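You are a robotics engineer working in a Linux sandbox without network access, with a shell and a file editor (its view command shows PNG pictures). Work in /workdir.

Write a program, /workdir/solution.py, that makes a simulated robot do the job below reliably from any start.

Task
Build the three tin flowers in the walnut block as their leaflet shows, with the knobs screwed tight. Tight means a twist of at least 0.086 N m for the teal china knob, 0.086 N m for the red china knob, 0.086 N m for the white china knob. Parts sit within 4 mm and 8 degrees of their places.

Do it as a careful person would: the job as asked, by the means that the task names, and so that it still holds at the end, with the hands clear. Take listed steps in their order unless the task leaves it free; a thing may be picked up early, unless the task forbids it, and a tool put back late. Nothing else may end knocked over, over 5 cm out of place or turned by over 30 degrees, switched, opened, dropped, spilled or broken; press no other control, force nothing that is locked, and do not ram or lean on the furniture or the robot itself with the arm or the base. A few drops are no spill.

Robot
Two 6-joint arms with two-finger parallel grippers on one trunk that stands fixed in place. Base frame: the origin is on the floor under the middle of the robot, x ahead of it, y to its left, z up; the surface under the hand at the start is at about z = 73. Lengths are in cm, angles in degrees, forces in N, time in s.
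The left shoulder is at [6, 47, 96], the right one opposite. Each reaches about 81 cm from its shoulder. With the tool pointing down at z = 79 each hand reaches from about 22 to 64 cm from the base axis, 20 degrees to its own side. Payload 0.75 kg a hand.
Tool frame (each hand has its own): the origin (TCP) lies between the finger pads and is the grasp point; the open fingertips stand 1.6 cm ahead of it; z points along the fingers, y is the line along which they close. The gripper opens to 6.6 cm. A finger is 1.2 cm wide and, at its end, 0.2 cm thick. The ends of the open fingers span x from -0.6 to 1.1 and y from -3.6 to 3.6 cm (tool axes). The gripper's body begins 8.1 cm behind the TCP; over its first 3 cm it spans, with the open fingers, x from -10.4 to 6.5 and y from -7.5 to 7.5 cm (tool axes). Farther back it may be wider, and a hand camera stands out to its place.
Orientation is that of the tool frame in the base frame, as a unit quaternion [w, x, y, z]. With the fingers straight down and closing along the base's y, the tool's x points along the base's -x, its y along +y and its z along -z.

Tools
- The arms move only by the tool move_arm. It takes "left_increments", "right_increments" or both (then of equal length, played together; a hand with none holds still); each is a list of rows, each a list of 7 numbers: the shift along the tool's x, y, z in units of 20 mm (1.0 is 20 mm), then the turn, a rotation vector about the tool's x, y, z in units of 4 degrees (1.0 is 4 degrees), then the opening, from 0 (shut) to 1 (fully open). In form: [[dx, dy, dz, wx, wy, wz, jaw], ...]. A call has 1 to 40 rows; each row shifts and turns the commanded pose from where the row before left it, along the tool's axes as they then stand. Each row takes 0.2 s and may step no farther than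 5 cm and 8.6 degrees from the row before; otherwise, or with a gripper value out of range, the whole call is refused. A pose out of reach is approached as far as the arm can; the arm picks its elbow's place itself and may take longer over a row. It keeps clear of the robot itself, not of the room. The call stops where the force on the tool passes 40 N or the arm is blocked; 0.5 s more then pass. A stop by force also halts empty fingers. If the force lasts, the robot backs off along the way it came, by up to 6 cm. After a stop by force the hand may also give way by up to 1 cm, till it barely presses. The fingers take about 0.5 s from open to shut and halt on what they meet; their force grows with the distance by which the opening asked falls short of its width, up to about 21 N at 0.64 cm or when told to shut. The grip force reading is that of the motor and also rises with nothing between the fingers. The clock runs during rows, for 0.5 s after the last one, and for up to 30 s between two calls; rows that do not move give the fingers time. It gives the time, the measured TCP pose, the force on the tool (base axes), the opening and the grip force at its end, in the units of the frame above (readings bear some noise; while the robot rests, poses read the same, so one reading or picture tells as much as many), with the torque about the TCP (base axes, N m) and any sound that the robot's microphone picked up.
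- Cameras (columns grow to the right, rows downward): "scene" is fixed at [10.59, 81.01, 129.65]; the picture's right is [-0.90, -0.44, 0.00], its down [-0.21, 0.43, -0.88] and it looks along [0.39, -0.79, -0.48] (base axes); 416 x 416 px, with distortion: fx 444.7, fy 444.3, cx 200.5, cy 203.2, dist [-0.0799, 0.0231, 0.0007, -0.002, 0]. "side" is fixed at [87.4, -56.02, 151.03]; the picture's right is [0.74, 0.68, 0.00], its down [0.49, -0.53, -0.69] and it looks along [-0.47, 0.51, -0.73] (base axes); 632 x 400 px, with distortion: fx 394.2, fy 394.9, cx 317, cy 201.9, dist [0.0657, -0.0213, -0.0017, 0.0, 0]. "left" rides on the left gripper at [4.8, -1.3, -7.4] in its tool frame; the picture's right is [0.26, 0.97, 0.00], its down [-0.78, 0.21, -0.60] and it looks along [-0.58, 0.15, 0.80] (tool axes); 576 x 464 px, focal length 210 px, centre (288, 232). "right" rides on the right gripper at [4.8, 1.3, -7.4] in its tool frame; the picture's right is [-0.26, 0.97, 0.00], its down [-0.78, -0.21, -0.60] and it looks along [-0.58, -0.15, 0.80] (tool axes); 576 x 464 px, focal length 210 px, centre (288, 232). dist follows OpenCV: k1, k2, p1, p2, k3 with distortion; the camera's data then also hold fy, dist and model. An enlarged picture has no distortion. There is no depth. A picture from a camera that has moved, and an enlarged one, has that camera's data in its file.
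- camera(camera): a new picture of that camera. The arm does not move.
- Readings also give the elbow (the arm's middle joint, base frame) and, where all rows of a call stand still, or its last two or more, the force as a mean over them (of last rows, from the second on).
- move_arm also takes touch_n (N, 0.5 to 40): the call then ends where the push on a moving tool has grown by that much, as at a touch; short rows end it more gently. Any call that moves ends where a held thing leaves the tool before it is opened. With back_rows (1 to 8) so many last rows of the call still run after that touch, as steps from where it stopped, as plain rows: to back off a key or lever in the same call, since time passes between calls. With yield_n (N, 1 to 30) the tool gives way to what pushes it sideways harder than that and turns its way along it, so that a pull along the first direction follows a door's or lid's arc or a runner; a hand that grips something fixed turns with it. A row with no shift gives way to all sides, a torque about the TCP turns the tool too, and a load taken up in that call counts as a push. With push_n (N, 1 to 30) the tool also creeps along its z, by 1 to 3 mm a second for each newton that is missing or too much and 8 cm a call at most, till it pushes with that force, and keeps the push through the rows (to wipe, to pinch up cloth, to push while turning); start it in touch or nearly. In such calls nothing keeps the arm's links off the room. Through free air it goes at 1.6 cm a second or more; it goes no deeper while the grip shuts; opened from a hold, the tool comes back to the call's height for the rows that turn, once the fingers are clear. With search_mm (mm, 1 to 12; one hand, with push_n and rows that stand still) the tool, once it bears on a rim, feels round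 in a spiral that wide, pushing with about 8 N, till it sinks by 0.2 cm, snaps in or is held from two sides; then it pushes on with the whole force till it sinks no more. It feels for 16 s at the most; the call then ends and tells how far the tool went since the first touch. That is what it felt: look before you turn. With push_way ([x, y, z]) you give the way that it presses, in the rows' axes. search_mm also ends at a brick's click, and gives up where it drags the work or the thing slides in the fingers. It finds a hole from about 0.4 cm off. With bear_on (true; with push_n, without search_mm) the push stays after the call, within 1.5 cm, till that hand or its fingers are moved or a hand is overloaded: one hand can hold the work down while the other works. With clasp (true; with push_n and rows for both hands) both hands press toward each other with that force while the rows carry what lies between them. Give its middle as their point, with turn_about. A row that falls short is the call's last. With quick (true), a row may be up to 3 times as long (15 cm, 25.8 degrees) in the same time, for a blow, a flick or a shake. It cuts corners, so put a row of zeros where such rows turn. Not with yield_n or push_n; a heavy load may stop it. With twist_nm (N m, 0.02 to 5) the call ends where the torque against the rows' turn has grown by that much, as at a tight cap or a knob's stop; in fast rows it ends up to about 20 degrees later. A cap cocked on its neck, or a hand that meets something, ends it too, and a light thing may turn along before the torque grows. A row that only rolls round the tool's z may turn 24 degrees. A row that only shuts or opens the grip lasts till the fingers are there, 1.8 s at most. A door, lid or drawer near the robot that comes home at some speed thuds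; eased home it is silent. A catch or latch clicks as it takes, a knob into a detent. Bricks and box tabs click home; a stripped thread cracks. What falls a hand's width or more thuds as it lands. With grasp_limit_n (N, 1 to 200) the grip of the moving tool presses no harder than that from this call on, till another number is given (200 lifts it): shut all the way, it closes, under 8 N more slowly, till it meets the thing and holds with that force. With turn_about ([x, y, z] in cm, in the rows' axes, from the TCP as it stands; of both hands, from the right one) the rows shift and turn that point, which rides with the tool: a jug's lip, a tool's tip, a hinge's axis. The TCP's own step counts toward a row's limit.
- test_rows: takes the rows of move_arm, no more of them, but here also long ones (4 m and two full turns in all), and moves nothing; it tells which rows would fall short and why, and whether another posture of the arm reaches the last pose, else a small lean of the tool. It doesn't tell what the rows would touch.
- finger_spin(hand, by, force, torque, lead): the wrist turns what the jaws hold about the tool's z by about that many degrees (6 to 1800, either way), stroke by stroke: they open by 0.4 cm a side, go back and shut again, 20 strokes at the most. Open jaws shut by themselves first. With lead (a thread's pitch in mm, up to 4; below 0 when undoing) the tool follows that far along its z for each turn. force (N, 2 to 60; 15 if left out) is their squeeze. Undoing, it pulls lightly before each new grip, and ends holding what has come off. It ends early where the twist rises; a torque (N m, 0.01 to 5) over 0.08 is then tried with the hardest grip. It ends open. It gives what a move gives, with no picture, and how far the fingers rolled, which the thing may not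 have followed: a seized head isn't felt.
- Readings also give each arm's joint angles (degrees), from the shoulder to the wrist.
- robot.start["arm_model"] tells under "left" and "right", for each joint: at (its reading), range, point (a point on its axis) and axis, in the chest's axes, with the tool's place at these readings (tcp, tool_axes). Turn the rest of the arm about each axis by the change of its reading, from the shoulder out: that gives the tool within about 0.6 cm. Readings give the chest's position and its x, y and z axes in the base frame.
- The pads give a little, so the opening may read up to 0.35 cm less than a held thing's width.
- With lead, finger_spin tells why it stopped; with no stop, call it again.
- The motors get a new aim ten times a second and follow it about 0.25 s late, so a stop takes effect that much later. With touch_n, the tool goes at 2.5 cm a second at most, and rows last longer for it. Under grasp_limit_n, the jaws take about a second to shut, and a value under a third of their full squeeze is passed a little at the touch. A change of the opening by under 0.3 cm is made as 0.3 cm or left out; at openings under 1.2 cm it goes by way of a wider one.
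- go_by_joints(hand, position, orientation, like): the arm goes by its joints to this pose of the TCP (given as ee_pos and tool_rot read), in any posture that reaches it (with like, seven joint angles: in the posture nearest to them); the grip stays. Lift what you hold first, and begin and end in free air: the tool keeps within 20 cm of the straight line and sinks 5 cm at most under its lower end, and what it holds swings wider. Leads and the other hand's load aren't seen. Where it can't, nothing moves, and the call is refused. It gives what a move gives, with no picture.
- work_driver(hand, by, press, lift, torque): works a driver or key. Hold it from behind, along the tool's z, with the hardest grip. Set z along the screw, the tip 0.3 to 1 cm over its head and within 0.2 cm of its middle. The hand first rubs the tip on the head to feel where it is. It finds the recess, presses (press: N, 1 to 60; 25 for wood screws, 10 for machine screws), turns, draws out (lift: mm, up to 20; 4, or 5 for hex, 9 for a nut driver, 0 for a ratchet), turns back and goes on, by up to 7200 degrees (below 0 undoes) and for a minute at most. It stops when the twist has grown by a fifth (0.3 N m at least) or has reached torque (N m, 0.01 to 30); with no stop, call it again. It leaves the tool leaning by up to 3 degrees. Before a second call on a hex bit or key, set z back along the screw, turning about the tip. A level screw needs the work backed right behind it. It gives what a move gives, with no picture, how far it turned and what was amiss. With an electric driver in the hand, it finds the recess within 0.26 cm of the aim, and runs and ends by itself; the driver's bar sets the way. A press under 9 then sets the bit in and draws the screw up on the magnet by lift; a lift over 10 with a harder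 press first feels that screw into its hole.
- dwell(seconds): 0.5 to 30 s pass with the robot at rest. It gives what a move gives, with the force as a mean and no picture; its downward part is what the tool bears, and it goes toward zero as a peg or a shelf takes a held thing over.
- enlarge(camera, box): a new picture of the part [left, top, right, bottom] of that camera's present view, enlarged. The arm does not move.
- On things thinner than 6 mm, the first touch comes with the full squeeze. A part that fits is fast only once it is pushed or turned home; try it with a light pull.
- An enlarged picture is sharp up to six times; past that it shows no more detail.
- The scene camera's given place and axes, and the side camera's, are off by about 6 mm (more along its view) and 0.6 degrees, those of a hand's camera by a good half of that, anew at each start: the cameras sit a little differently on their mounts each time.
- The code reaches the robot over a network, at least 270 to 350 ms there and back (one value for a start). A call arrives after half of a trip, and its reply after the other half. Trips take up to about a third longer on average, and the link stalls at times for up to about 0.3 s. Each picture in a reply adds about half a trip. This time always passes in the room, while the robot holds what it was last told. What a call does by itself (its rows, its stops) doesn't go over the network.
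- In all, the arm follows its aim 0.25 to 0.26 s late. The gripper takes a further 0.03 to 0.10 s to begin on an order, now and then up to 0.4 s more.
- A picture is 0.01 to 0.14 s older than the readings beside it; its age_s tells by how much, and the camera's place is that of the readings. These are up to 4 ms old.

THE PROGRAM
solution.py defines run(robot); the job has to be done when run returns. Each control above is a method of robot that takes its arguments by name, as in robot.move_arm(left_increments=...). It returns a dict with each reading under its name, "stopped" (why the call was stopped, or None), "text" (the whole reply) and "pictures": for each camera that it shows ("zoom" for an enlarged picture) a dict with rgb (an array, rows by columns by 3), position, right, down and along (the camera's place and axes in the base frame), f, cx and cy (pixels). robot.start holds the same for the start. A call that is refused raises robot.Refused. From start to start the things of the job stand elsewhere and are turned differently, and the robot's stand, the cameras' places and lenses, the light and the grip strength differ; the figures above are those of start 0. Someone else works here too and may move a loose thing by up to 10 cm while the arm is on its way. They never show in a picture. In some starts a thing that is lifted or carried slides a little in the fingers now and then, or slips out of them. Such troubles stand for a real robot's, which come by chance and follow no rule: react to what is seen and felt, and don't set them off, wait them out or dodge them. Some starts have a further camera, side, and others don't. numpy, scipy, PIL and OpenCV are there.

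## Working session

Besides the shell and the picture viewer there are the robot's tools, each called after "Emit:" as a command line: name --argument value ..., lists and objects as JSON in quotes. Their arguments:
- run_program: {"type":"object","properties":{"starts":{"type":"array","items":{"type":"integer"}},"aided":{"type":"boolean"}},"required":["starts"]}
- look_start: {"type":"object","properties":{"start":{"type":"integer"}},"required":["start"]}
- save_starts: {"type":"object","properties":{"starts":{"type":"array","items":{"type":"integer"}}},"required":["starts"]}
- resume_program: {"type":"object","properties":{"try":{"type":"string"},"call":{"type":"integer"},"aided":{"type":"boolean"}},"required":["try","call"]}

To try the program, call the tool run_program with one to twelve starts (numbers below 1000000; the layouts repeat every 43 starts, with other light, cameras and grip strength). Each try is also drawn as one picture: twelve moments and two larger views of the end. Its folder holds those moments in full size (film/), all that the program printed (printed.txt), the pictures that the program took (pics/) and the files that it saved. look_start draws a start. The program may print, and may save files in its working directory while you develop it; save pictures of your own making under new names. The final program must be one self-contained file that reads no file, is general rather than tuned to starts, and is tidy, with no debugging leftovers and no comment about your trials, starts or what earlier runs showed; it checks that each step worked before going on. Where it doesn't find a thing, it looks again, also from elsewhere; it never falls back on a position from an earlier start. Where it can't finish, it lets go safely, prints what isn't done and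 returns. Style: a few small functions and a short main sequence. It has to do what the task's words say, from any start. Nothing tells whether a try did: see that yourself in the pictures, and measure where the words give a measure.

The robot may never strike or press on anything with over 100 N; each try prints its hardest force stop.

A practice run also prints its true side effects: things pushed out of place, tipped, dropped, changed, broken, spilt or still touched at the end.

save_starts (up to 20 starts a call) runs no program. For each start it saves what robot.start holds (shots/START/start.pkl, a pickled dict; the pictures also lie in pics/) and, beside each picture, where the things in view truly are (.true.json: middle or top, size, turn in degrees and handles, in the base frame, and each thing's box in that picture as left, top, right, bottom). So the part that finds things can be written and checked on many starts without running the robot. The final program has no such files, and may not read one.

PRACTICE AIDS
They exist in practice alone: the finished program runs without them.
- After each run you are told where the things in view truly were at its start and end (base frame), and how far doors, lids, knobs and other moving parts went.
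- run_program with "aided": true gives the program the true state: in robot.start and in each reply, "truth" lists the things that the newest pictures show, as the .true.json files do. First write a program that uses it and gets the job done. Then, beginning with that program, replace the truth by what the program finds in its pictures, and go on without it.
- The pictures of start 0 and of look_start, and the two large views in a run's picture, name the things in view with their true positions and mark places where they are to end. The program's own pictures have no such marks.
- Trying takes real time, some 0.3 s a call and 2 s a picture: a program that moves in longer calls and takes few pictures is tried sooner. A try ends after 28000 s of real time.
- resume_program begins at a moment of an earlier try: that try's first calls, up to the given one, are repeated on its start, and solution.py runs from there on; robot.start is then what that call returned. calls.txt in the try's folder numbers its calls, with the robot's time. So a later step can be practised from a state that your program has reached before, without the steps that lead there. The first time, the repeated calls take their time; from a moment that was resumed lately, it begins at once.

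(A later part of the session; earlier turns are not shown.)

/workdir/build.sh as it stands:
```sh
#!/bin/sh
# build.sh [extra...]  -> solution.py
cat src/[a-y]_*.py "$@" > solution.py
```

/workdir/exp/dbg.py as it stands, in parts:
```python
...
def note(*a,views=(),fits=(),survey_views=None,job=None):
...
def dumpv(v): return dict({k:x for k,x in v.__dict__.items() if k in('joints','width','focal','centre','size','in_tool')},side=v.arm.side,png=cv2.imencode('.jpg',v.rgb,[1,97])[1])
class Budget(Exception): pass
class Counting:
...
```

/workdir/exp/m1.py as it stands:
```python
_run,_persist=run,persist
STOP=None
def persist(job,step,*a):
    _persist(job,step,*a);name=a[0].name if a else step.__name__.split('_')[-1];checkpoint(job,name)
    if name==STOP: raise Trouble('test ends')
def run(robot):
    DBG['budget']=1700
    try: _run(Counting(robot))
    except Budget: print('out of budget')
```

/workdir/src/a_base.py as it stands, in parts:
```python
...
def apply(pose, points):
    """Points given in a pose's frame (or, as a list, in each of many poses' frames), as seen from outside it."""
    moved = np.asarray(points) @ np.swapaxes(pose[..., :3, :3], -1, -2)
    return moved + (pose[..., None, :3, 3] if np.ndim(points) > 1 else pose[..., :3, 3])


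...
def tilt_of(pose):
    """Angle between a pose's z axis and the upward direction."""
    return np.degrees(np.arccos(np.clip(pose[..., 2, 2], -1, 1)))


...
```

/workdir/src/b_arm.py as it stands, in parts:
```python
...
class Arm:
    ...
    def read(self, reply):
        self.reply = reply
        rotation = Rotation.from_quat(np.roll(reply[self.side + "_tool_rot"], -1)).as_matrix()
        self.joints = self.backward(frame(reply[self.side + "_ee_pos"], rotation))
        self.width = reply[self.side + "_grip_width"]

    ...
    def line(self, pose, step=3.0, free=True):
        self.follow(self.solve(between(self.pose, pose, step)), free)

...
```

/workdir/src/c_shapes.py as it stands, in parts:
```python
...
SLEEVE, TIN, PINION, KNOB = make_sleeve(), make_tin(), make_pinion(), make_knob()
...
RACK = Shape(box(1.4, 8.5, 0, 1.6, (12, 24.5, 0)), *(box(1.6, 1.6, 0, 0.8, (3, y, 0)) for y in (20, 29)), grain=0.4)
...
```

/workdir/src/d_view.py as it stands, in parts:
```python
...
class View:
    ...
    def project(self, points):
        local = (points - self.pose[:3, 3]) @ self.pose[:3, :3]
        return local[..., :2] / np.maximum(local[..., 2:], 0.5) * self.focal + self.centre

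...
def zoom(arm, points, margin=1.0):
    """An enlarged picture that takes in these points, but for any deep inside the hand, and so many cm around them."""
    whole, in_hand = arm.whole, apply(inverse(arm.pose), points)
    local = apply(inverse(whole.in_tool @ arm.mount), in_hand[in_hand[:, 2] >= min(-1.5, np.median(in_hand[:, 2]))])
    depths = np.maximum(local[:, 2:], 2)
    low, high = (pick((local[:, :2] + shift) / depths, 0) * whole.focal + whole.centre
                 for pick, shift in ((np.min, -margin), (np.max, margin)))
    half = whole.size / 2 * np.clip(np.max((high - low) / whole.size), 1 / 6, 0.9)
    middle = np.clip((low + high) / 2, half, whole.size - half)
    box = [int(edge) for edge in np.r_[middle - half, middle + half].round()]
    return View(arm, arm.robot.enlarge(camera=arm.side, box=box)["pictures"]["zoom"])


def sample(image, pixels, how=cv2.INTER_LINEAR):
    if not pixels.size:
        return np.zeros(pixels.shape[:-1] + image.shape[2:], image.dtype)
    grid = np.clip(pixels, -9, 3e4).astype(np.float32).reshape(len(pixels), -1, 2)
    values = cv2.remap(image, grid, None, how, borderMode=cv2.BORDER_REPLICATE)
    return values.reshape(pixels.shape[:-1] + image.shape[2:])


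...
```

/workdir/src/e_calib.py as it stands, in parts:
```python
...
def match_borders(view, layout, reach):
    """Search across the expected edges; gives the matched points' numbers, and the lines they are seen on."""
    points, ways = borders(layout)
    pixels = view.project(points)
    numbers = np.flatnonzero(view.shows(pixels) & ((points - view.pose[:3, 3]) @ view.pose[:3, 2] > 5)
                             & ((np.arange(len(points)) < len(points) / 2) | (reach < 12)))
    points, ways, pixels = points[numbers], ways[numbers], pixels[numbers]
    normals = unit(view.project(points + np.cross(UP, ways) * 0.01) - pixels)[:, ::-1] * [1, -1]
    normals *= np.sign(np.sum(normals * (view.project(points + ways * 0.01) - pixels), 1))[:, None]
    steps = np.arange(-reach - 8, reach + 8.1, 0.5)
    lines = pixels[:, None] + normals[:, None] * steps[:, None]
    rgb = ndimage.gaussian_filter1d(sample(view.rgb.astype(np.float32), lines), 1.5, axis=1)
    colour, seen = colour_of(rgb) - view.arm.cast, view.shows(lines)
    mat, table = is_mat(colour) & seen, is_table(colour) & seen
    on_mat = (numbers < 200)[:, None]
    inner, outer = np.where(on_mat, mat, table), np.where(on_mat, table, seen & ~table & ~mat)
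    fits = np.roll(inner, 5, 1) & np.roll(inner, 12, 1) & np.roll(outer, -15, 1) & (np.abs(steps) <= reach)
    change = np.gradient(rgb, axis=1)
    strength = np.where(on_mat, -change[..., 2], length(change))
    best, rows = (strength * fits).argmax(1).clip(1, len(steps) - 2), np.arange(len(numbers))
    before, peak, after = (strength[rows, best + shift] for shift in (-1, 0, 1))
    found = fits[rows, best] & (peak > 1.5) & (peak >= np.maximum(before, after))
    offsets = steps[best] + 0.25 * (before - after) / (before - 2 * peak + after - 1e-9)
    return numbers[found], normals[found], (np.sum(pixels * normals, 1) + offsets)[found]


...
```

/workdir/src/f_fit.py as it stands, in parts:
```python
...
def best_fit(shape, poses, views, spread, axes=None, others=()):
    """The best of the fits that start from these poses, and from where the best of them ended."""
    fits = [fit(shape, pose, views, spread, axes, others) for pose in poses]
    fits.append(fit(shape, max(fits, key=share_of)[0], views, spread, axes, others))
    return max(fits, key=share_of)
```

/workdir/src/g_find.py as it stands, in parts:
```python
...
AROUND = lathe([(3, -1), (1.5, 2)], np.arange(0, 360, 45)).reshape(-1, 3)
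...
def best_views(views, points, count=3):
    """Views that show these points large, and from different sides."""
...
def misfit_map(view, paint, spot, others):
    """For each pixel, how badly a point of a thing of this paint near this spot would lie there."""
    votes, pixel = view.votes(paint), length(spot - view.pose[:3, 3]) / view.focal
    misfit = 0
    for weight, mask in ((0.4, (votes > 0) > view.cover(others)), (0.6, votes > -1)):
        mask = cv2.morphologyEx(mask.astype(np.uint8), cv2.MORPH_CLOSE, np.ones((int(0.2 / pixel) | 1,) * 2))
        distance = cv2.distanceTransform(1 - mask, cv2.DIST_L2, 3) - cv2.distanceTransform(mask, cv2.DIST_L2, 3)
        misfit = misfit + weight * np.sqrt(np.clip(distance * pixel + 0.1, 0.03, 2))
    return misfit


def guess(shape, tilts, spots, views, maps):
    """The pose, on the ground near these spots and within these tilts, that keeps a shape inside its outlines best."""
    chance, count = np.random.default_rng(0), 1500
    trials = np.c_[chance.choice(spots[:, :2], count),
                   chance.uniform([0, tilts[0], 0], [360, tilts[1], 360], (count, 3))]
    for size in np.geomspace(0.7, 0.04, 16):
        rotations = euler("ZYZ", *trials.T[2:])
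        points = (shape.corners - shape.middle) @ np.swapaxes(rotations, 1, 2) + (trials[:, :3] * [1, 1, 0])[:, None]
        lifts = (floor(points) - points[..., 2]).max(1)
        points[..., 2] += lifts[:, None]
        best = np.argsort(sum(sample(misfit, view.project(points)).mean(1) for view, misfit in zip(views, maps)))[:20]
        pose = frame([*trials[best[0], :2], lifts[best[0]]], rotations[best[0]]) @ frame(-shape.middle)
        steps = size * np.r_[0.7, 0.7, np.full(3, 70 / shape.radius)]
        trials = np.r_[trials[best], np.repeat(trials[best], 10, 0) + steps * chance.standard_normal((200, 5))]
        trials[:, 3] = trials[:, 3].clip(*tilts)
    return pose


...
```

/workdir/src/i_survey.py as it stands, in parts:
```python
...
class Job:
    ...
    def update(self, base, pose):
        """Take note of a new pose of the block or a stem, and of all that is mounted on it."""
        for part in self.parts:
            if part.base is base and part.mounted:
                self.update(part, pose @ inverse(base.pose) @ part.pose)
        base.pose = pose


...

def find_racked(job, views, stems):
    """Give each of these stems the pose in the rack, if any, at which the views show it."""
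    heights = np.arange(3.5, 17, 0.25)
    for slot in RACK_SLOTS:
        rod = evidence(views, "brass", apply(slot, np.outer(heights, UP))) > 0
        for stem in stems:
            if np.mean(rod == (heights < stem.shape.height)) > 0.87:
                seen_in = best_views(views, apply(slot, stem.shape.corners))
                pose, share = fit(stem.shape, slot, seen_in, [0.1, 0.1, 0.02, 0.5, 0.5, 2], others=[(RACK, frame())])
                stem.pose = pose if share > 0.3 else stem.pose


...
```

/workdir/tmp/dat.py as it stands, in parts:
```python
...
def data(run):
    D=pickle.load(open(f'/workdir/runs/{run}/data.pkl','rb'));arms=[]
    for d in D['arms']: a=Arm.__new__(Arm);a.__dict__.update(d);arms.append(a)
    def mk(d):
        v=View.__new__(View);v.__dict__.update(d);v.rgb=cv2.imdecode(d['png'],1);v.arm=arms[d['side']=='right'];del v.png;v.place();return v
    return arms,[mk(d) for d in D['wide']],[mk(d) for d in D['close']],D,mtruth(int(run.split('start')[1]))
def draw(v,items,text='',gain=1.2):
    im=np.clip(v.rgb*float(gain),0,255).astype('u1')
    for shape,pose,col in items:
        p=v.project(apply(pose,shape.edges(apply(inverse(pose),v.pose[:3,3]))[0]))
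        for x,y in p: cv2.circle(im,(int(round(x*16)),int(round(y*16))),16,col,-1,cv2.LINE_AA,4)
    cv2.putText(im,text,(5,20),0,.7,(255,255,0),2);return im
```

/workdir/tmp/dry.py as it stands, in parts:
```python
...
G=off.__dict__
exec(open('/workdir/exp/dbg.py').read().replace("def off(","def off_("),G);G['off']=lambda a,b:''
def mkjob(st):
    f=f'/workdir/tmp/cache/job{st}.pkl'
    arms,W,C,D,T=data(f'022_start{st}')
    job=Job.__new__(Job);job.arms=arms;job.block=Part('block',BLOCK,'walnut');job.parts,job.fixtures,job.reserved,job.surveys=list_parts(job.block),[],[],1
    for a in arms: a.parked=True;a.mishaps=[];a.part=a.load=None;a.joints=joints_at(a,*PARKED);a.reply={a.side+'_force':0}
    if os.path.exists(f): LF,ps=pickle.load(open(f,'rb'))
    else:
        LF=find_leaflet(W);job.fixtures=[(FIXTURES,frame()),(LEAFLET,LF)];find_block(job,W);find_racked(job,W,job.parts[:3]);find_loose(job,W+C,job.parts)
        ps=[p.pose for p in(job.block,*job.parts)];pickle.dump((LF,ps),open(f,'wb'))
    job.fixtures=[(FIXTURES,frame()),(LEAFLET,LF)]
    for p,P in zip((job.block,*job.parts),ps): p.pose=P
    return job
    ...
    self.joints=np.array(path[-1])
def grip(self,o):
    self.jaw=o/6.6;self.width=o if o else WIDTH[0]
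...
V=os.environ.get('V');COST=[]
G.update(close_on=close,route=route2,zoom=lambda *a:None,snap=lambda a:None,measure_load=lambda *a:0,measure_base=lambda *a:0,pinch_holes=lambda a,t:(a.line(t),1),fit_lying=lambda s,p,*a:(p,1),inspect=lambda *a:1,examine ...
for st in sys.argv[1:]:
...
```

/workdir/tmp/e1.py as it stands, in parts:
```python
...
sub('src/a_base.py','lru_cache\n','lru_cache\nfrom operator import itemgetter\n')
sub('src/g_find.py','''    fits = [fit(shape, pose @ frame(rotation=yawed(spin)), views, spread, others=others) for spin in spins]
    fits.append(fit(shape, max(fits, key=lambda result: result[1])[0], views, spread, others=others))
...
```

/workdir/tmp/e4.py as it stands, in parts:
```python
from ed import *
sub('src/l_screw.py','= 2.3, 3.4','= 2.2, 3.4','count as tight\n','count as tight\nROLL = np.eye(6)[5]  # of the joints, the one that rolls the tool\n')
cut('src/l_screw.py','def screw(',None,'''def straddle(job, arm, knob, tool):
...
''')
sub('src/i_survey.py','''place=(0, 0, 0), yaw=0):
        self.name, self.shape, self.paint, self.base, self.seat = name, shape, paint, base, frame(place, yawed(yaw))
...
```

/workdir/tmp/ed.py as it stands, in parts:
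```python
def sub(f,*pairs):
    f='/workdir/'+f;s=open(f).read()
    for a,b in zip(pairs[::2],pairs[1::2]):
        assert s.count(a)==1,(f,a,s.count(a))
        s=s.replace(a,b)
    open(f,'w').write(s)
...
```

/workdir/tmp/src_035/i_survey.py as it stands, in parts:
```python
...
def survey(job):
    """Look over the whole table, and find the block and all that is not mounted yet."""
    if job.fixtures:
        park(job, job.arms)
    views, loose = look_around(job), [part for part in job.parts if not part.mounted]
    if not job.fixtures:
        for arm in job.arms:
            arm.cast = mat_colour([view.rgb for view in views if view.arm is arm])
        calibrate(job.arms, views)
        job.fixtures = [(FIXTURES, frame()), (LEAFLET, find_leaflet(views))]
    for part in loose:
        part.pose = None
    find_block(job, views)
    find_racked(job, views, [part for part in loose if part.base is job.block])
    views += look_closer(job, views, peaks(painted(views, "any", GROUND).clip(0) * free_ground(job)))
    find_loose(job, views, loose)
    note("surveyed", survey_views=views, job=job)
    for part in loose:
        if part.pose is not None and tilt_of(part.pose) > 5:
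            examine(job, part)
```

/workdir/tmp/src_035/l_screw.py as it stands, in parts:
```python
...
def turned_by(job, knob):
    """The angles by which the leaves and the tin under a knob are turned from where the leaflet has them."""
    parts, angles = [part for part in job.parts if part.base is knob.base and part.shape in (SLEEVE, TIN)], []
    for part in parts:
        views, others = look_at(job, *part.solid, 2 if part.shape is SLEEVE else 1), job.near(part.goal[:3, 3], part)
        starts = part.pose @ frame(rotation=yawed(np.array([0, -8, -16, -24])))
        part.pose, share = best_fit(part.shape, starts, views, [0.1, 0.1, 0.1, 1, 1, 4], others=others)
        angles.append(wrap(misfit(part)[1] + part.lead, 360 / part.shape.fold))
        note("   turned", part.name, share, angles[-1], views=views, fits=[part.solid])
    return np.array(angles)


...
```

```bash
cd /workdir/tmp; python3 - <<'E'
from ed import *
sub('src/d_view.py','''    low, high = (pick((local[:, :2] + shift) / depths, 0) * whole.focal + whole.centre
                 for pick, shift in ((np.min, -margin), (np.max, margin)))
''','''    low = np.min((local[:, :2] - margin) / depths, 0) * whole.focal + whole.centre
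    high = np.max((local[:, :2] + margin) / depths, 0) * whole.focal + whole.centre
''','    box = [int','    window = [int','box=box','box=window',
'    grid = np.clip(pixels','    places = np.clip(pixels','cv2.remap(image, grid,','cv2.remap(image, places,')
sub('src/e_calib.py','before, peak, after = ','before, top, after = ','(peak > 1.5) & (peak >=','(top > 1.5) & (top >=','2 * peak + after','2 * top + after')
sub('src/g_find.py','''    misfit = 0
''','''    costs = 0
''','misfit = misfit + weight','costs = costs + weight','    return misfit\n','    return costs\n',
'sample(misfit, view.project(points)).mean(1) for view, misfit in','sample(costs, view.project(points)).mean(1) for view, costs in')
sub('src/i_survey.py','def find_racked(job, views','def find_racked(views','    find_racked(job, views','    find_racked(views')
sub('src/l_screw.py','part.pose, share = best_fit(part.shape, starts, views, [0.1, 0.1, 0.1, 1, 1, 4], others=others)','part.pose = best_fit(part.shape, starts, views, [0.1, 0.1, 0.1, 1, 1, 4], others=others)[0]','part.name, share, angles','part.name, angles')
sub('exp/dbg.py',"class Budget","FIXTURES=RACK\nclass Budget")
sub('tmp/dry.py','find_racked(job,W','find_racked(W','fit_lying=','lifts_flower=lambda *a:1,fit_lying=','def grip(self,o):','def grip(self,o,*a,**k):','(a.line(t),1)',"(a.line(t),setattr(a,'width',5.9),1)")
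E
cd ..; python3 final.py; cd tmp; sed -i 's/FIXTURES/RACK/g' dry.py; rm cache/job8.pkl; export OMP_NUM_THREADS=1; (timeout 500 python3 dry.py 0 7 > o1.txt 2>&1 & timeout 500 python3 dry.py 8 20 > o2.txt 2>&1; wait); cut -c1-200 o1.txt o2.txt
```

```text
unused globals ['run']
unused attrs set() []
1844 lines; longest 120
== 0 [] [("middle flower's spindle", 90), ("tall flower's spindle", 90), ('brass tin', 37)]
  set down white knob [  6.60 -19.20   0.00] 0.00 0.00
  set down teal knob [-11.40 -21.60   0.00] 0.00 0.00
  drag left 7 8 (0 1 1)
  set down short flower's leaf sleeve [ 0.60  1.20  0.00] 0.00 0.20
0.5 0.0 0.0 0.2 0.0 2.6^1.4 2.2 2.2 1.7 0.3 0.0 1.3 1.6 1.6 0.0 0.1 0.0 r60 l150 r150 76s
== 7 [] [("short flower's leaf sleeve", 90)]
  set down tall flower's leaf sleeve [-11.40  24.00   0.00] 0.00 0.00
  set down middle flower's spindle [  1.80 -42.00  -1.20] 0.00 0.05
  set down red knob [-10.20 -21.60   0.00] 0.00 0.00
  drag right 13 14 (0 1 1)
  set down middle flower's leaf sleeve [  0.60  10.80   0.00] 0.00 0.18
0.7 0.5 0.2 0.0 0.2 2.2 0.0 0.2 0.2 0.0 0.0 2.4 1.4 1.4 1.0 0.0 0.0 l60 r150 r150 83s
== 8 [] [("tall flower's pinion", 52)]
  set down middle flower's spindle [-11.40 -14.40   0.00] 0.00 0.00
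  set down red knob [-11.40 -22.80   0.00] 0.00 0.00
  drag right 8 9 (0 1 1)
1.1 0.2 0.4 1.7 0.2 1.7 0.3 0.4 0.5 0.2 0.0 1.3 1.6 1.6 0.1 0.2 0.0 r60 l150 r150 59s
== 20 [] [("short flower's leaf sleeve", 15), ("tall flower's pinion", 50)]
  set down middle flower's leaf sleeve [-9.00 20.40  0.00] 0.00 0.00
  set down middle flower's spindle [-9.00 28.80  0.00] 0.00 0.00
  drag right 11 12 (1 0 1)
  set down middle flower's leaf sleeve [ 0.60  4.80  0.00] 0.00 0.19
0.4 0.5 0.1 0.0 0.2 0.8 0.9 0.2 0.2 0.0 0.0 2.3 1.4 1.4 0.8 0.0 0.0 l60 r150 r150 75s
```

```bash
cd /workdir/tmp; cat > kn4.py <<'E'
import sys
sys.argv=sys.argv[:1]
exec(open('dry.py').read())
exec(open('../src/g_find.py').read(),G)
job=mkjob('8');arms,W,C,D,T=data('022_start8');part=job.parts[-2];print(part.name,part.pose,[t for t in T if 'teal' in t['name']])
spot=apply(part.pose,KNOB.middle);vs=best_views(W+C,spot+AROUND)
p0,s0=G['fit_lying'](KNOB,part.pose,vs,[]);p1,s1=G['fit_rolled_knob'](part.pose,vs,[]);print(s0,s1,tilt_of(p1),[v.focal for v in vs])
ims=[cv2.resize(cv2.getRectSubPix(draw(v,[(KNOB,p0,(255,0,255)),(KNOB,p1,(255,255,0))]),(int(v.focal/4),)*2,tuple(map(float,v.project(spot)))),(400,400)) for v in vs]
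cv2.imwrite('m.png',np.hstack(ims)[...,::-1])
E
python3 kn4.py
```

```text
teal knob [[ -0.46   0.89   0.00  -1.94]
 [ -0.89  -0.46   0.00 -38.48]
 [  0.00   0.00   1.00  -1.20]
 [  0.00   0.00   0.00   1.00]] [{'name': 'teal china knob', 'centre': [45.9, -48.7, 74.3], 'size': [2.6, 2.6, 2.2], 'yaw': -174.0, 'tilt': 90, 'foot_top_z': [72.6, 76.0], 'box': [158, 161, 165, 167], 'c': array([ -1.50, -38.55,   0.10]), 'y': -173.0}]
0.4984479464716596 0.6469226888835912 91.11663177579533 [1175.9, 1250.8, 1261.6]
```

View /workdir/tmp/m.png

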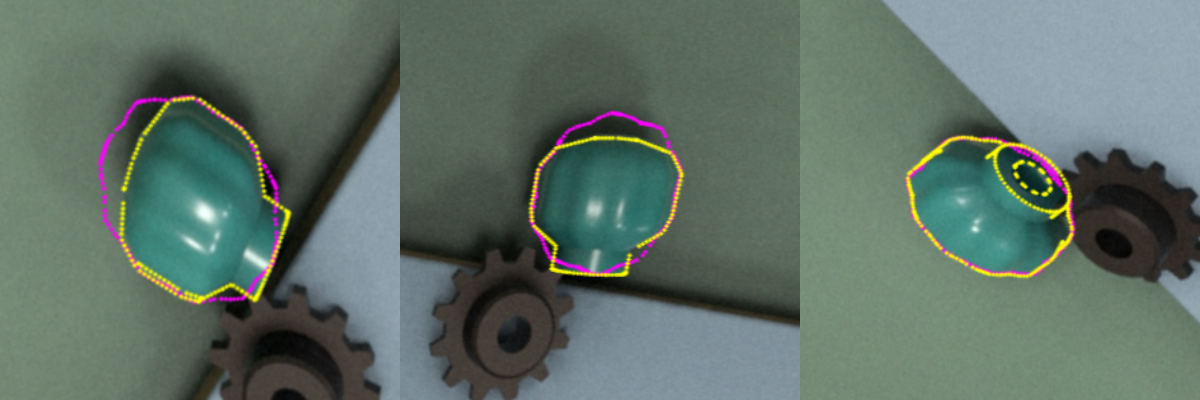

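```bash
cd /workdir/tmp; ls -la cache/job8.pkl; cat > kn5.py <<'E'
import sys
sys.argv=sys.argv[:1]
exec(open('dry.py').read())
exec(open('../src/g_find.py').read(),G)
job=mkjob('8');arms,W,C,D,T=data('022_start8');part=job.parts[-2];part.pose=None
f0,f1=G['fit_rolled_knob'],G['fit_lying']
def a(p,v,o): r=f0(p,v,o);print('rolled',tilt_of(r[0]),r[1],[x.focal for x in v],len(o));return r
def b(*x): r=f1(*x);print('lying',tilt_of(r[0]),r[1]);return r
G.update(fit_rolled_knob=a,fit_lying=b)
G['find_loose'](job,W+C,[part]);print(tilt_of(part.pose))
E
python3 kn5.py
```

```text
-rw-r--r-- 1 agent agent 3164 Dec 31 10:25 cache/job8.pkl
lying 0.034021401967636034 0.5019271793839337
lying 91.6469930339909 0.6598734554861785
lying 179.96592427704863 0.38836132724453654
lying 56.037423841403665 0.474817448829295
rolled 91.21774014418189 0.6560381415608647 [1175.9, 1250.8, 1261.6] 2
91.6469930339909
```

```bash
cd /workdir/tmp; sed -i "s/part.pose=None$/part.pose=None\nfor p in job.parts:\n    if p.paint in('white','dark'): p.pose=None/" kn5.py; python3 kn5.py; ls -la --time-style=full-iso cache/job8.pkl ../src/g_find.py
```

```text
lying 0.01696811262507332 0.4984479464716596
lying 91.26824683699836 0.6418496008048341
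lying 179.99149469278726 0.4091862482222409
lying 48.48649051903374 0.4771614777510266
rolled 91.00085819227594 0.644478108559151 [1175.9, 1250.8, 1261.6] 0
91.00085819227594
-rw-r--r-- 1 agent agent 10273 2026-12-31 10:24:57.874019562 +0000 ../src/g_find.py
-rw-r--r-- 1 agent agent  3164 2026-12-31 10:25:25.400020041 +0000 cache/job8.pkl
```

```bash
cd /workdir; rm tmp/cache/job8.pkl; rm -rf tmp/src_037; cp -r src tmp/src_037; ./build.sh exp/dbg.py exp/m1.py; python3 -c "import solution"
```

```text
(no output)
```

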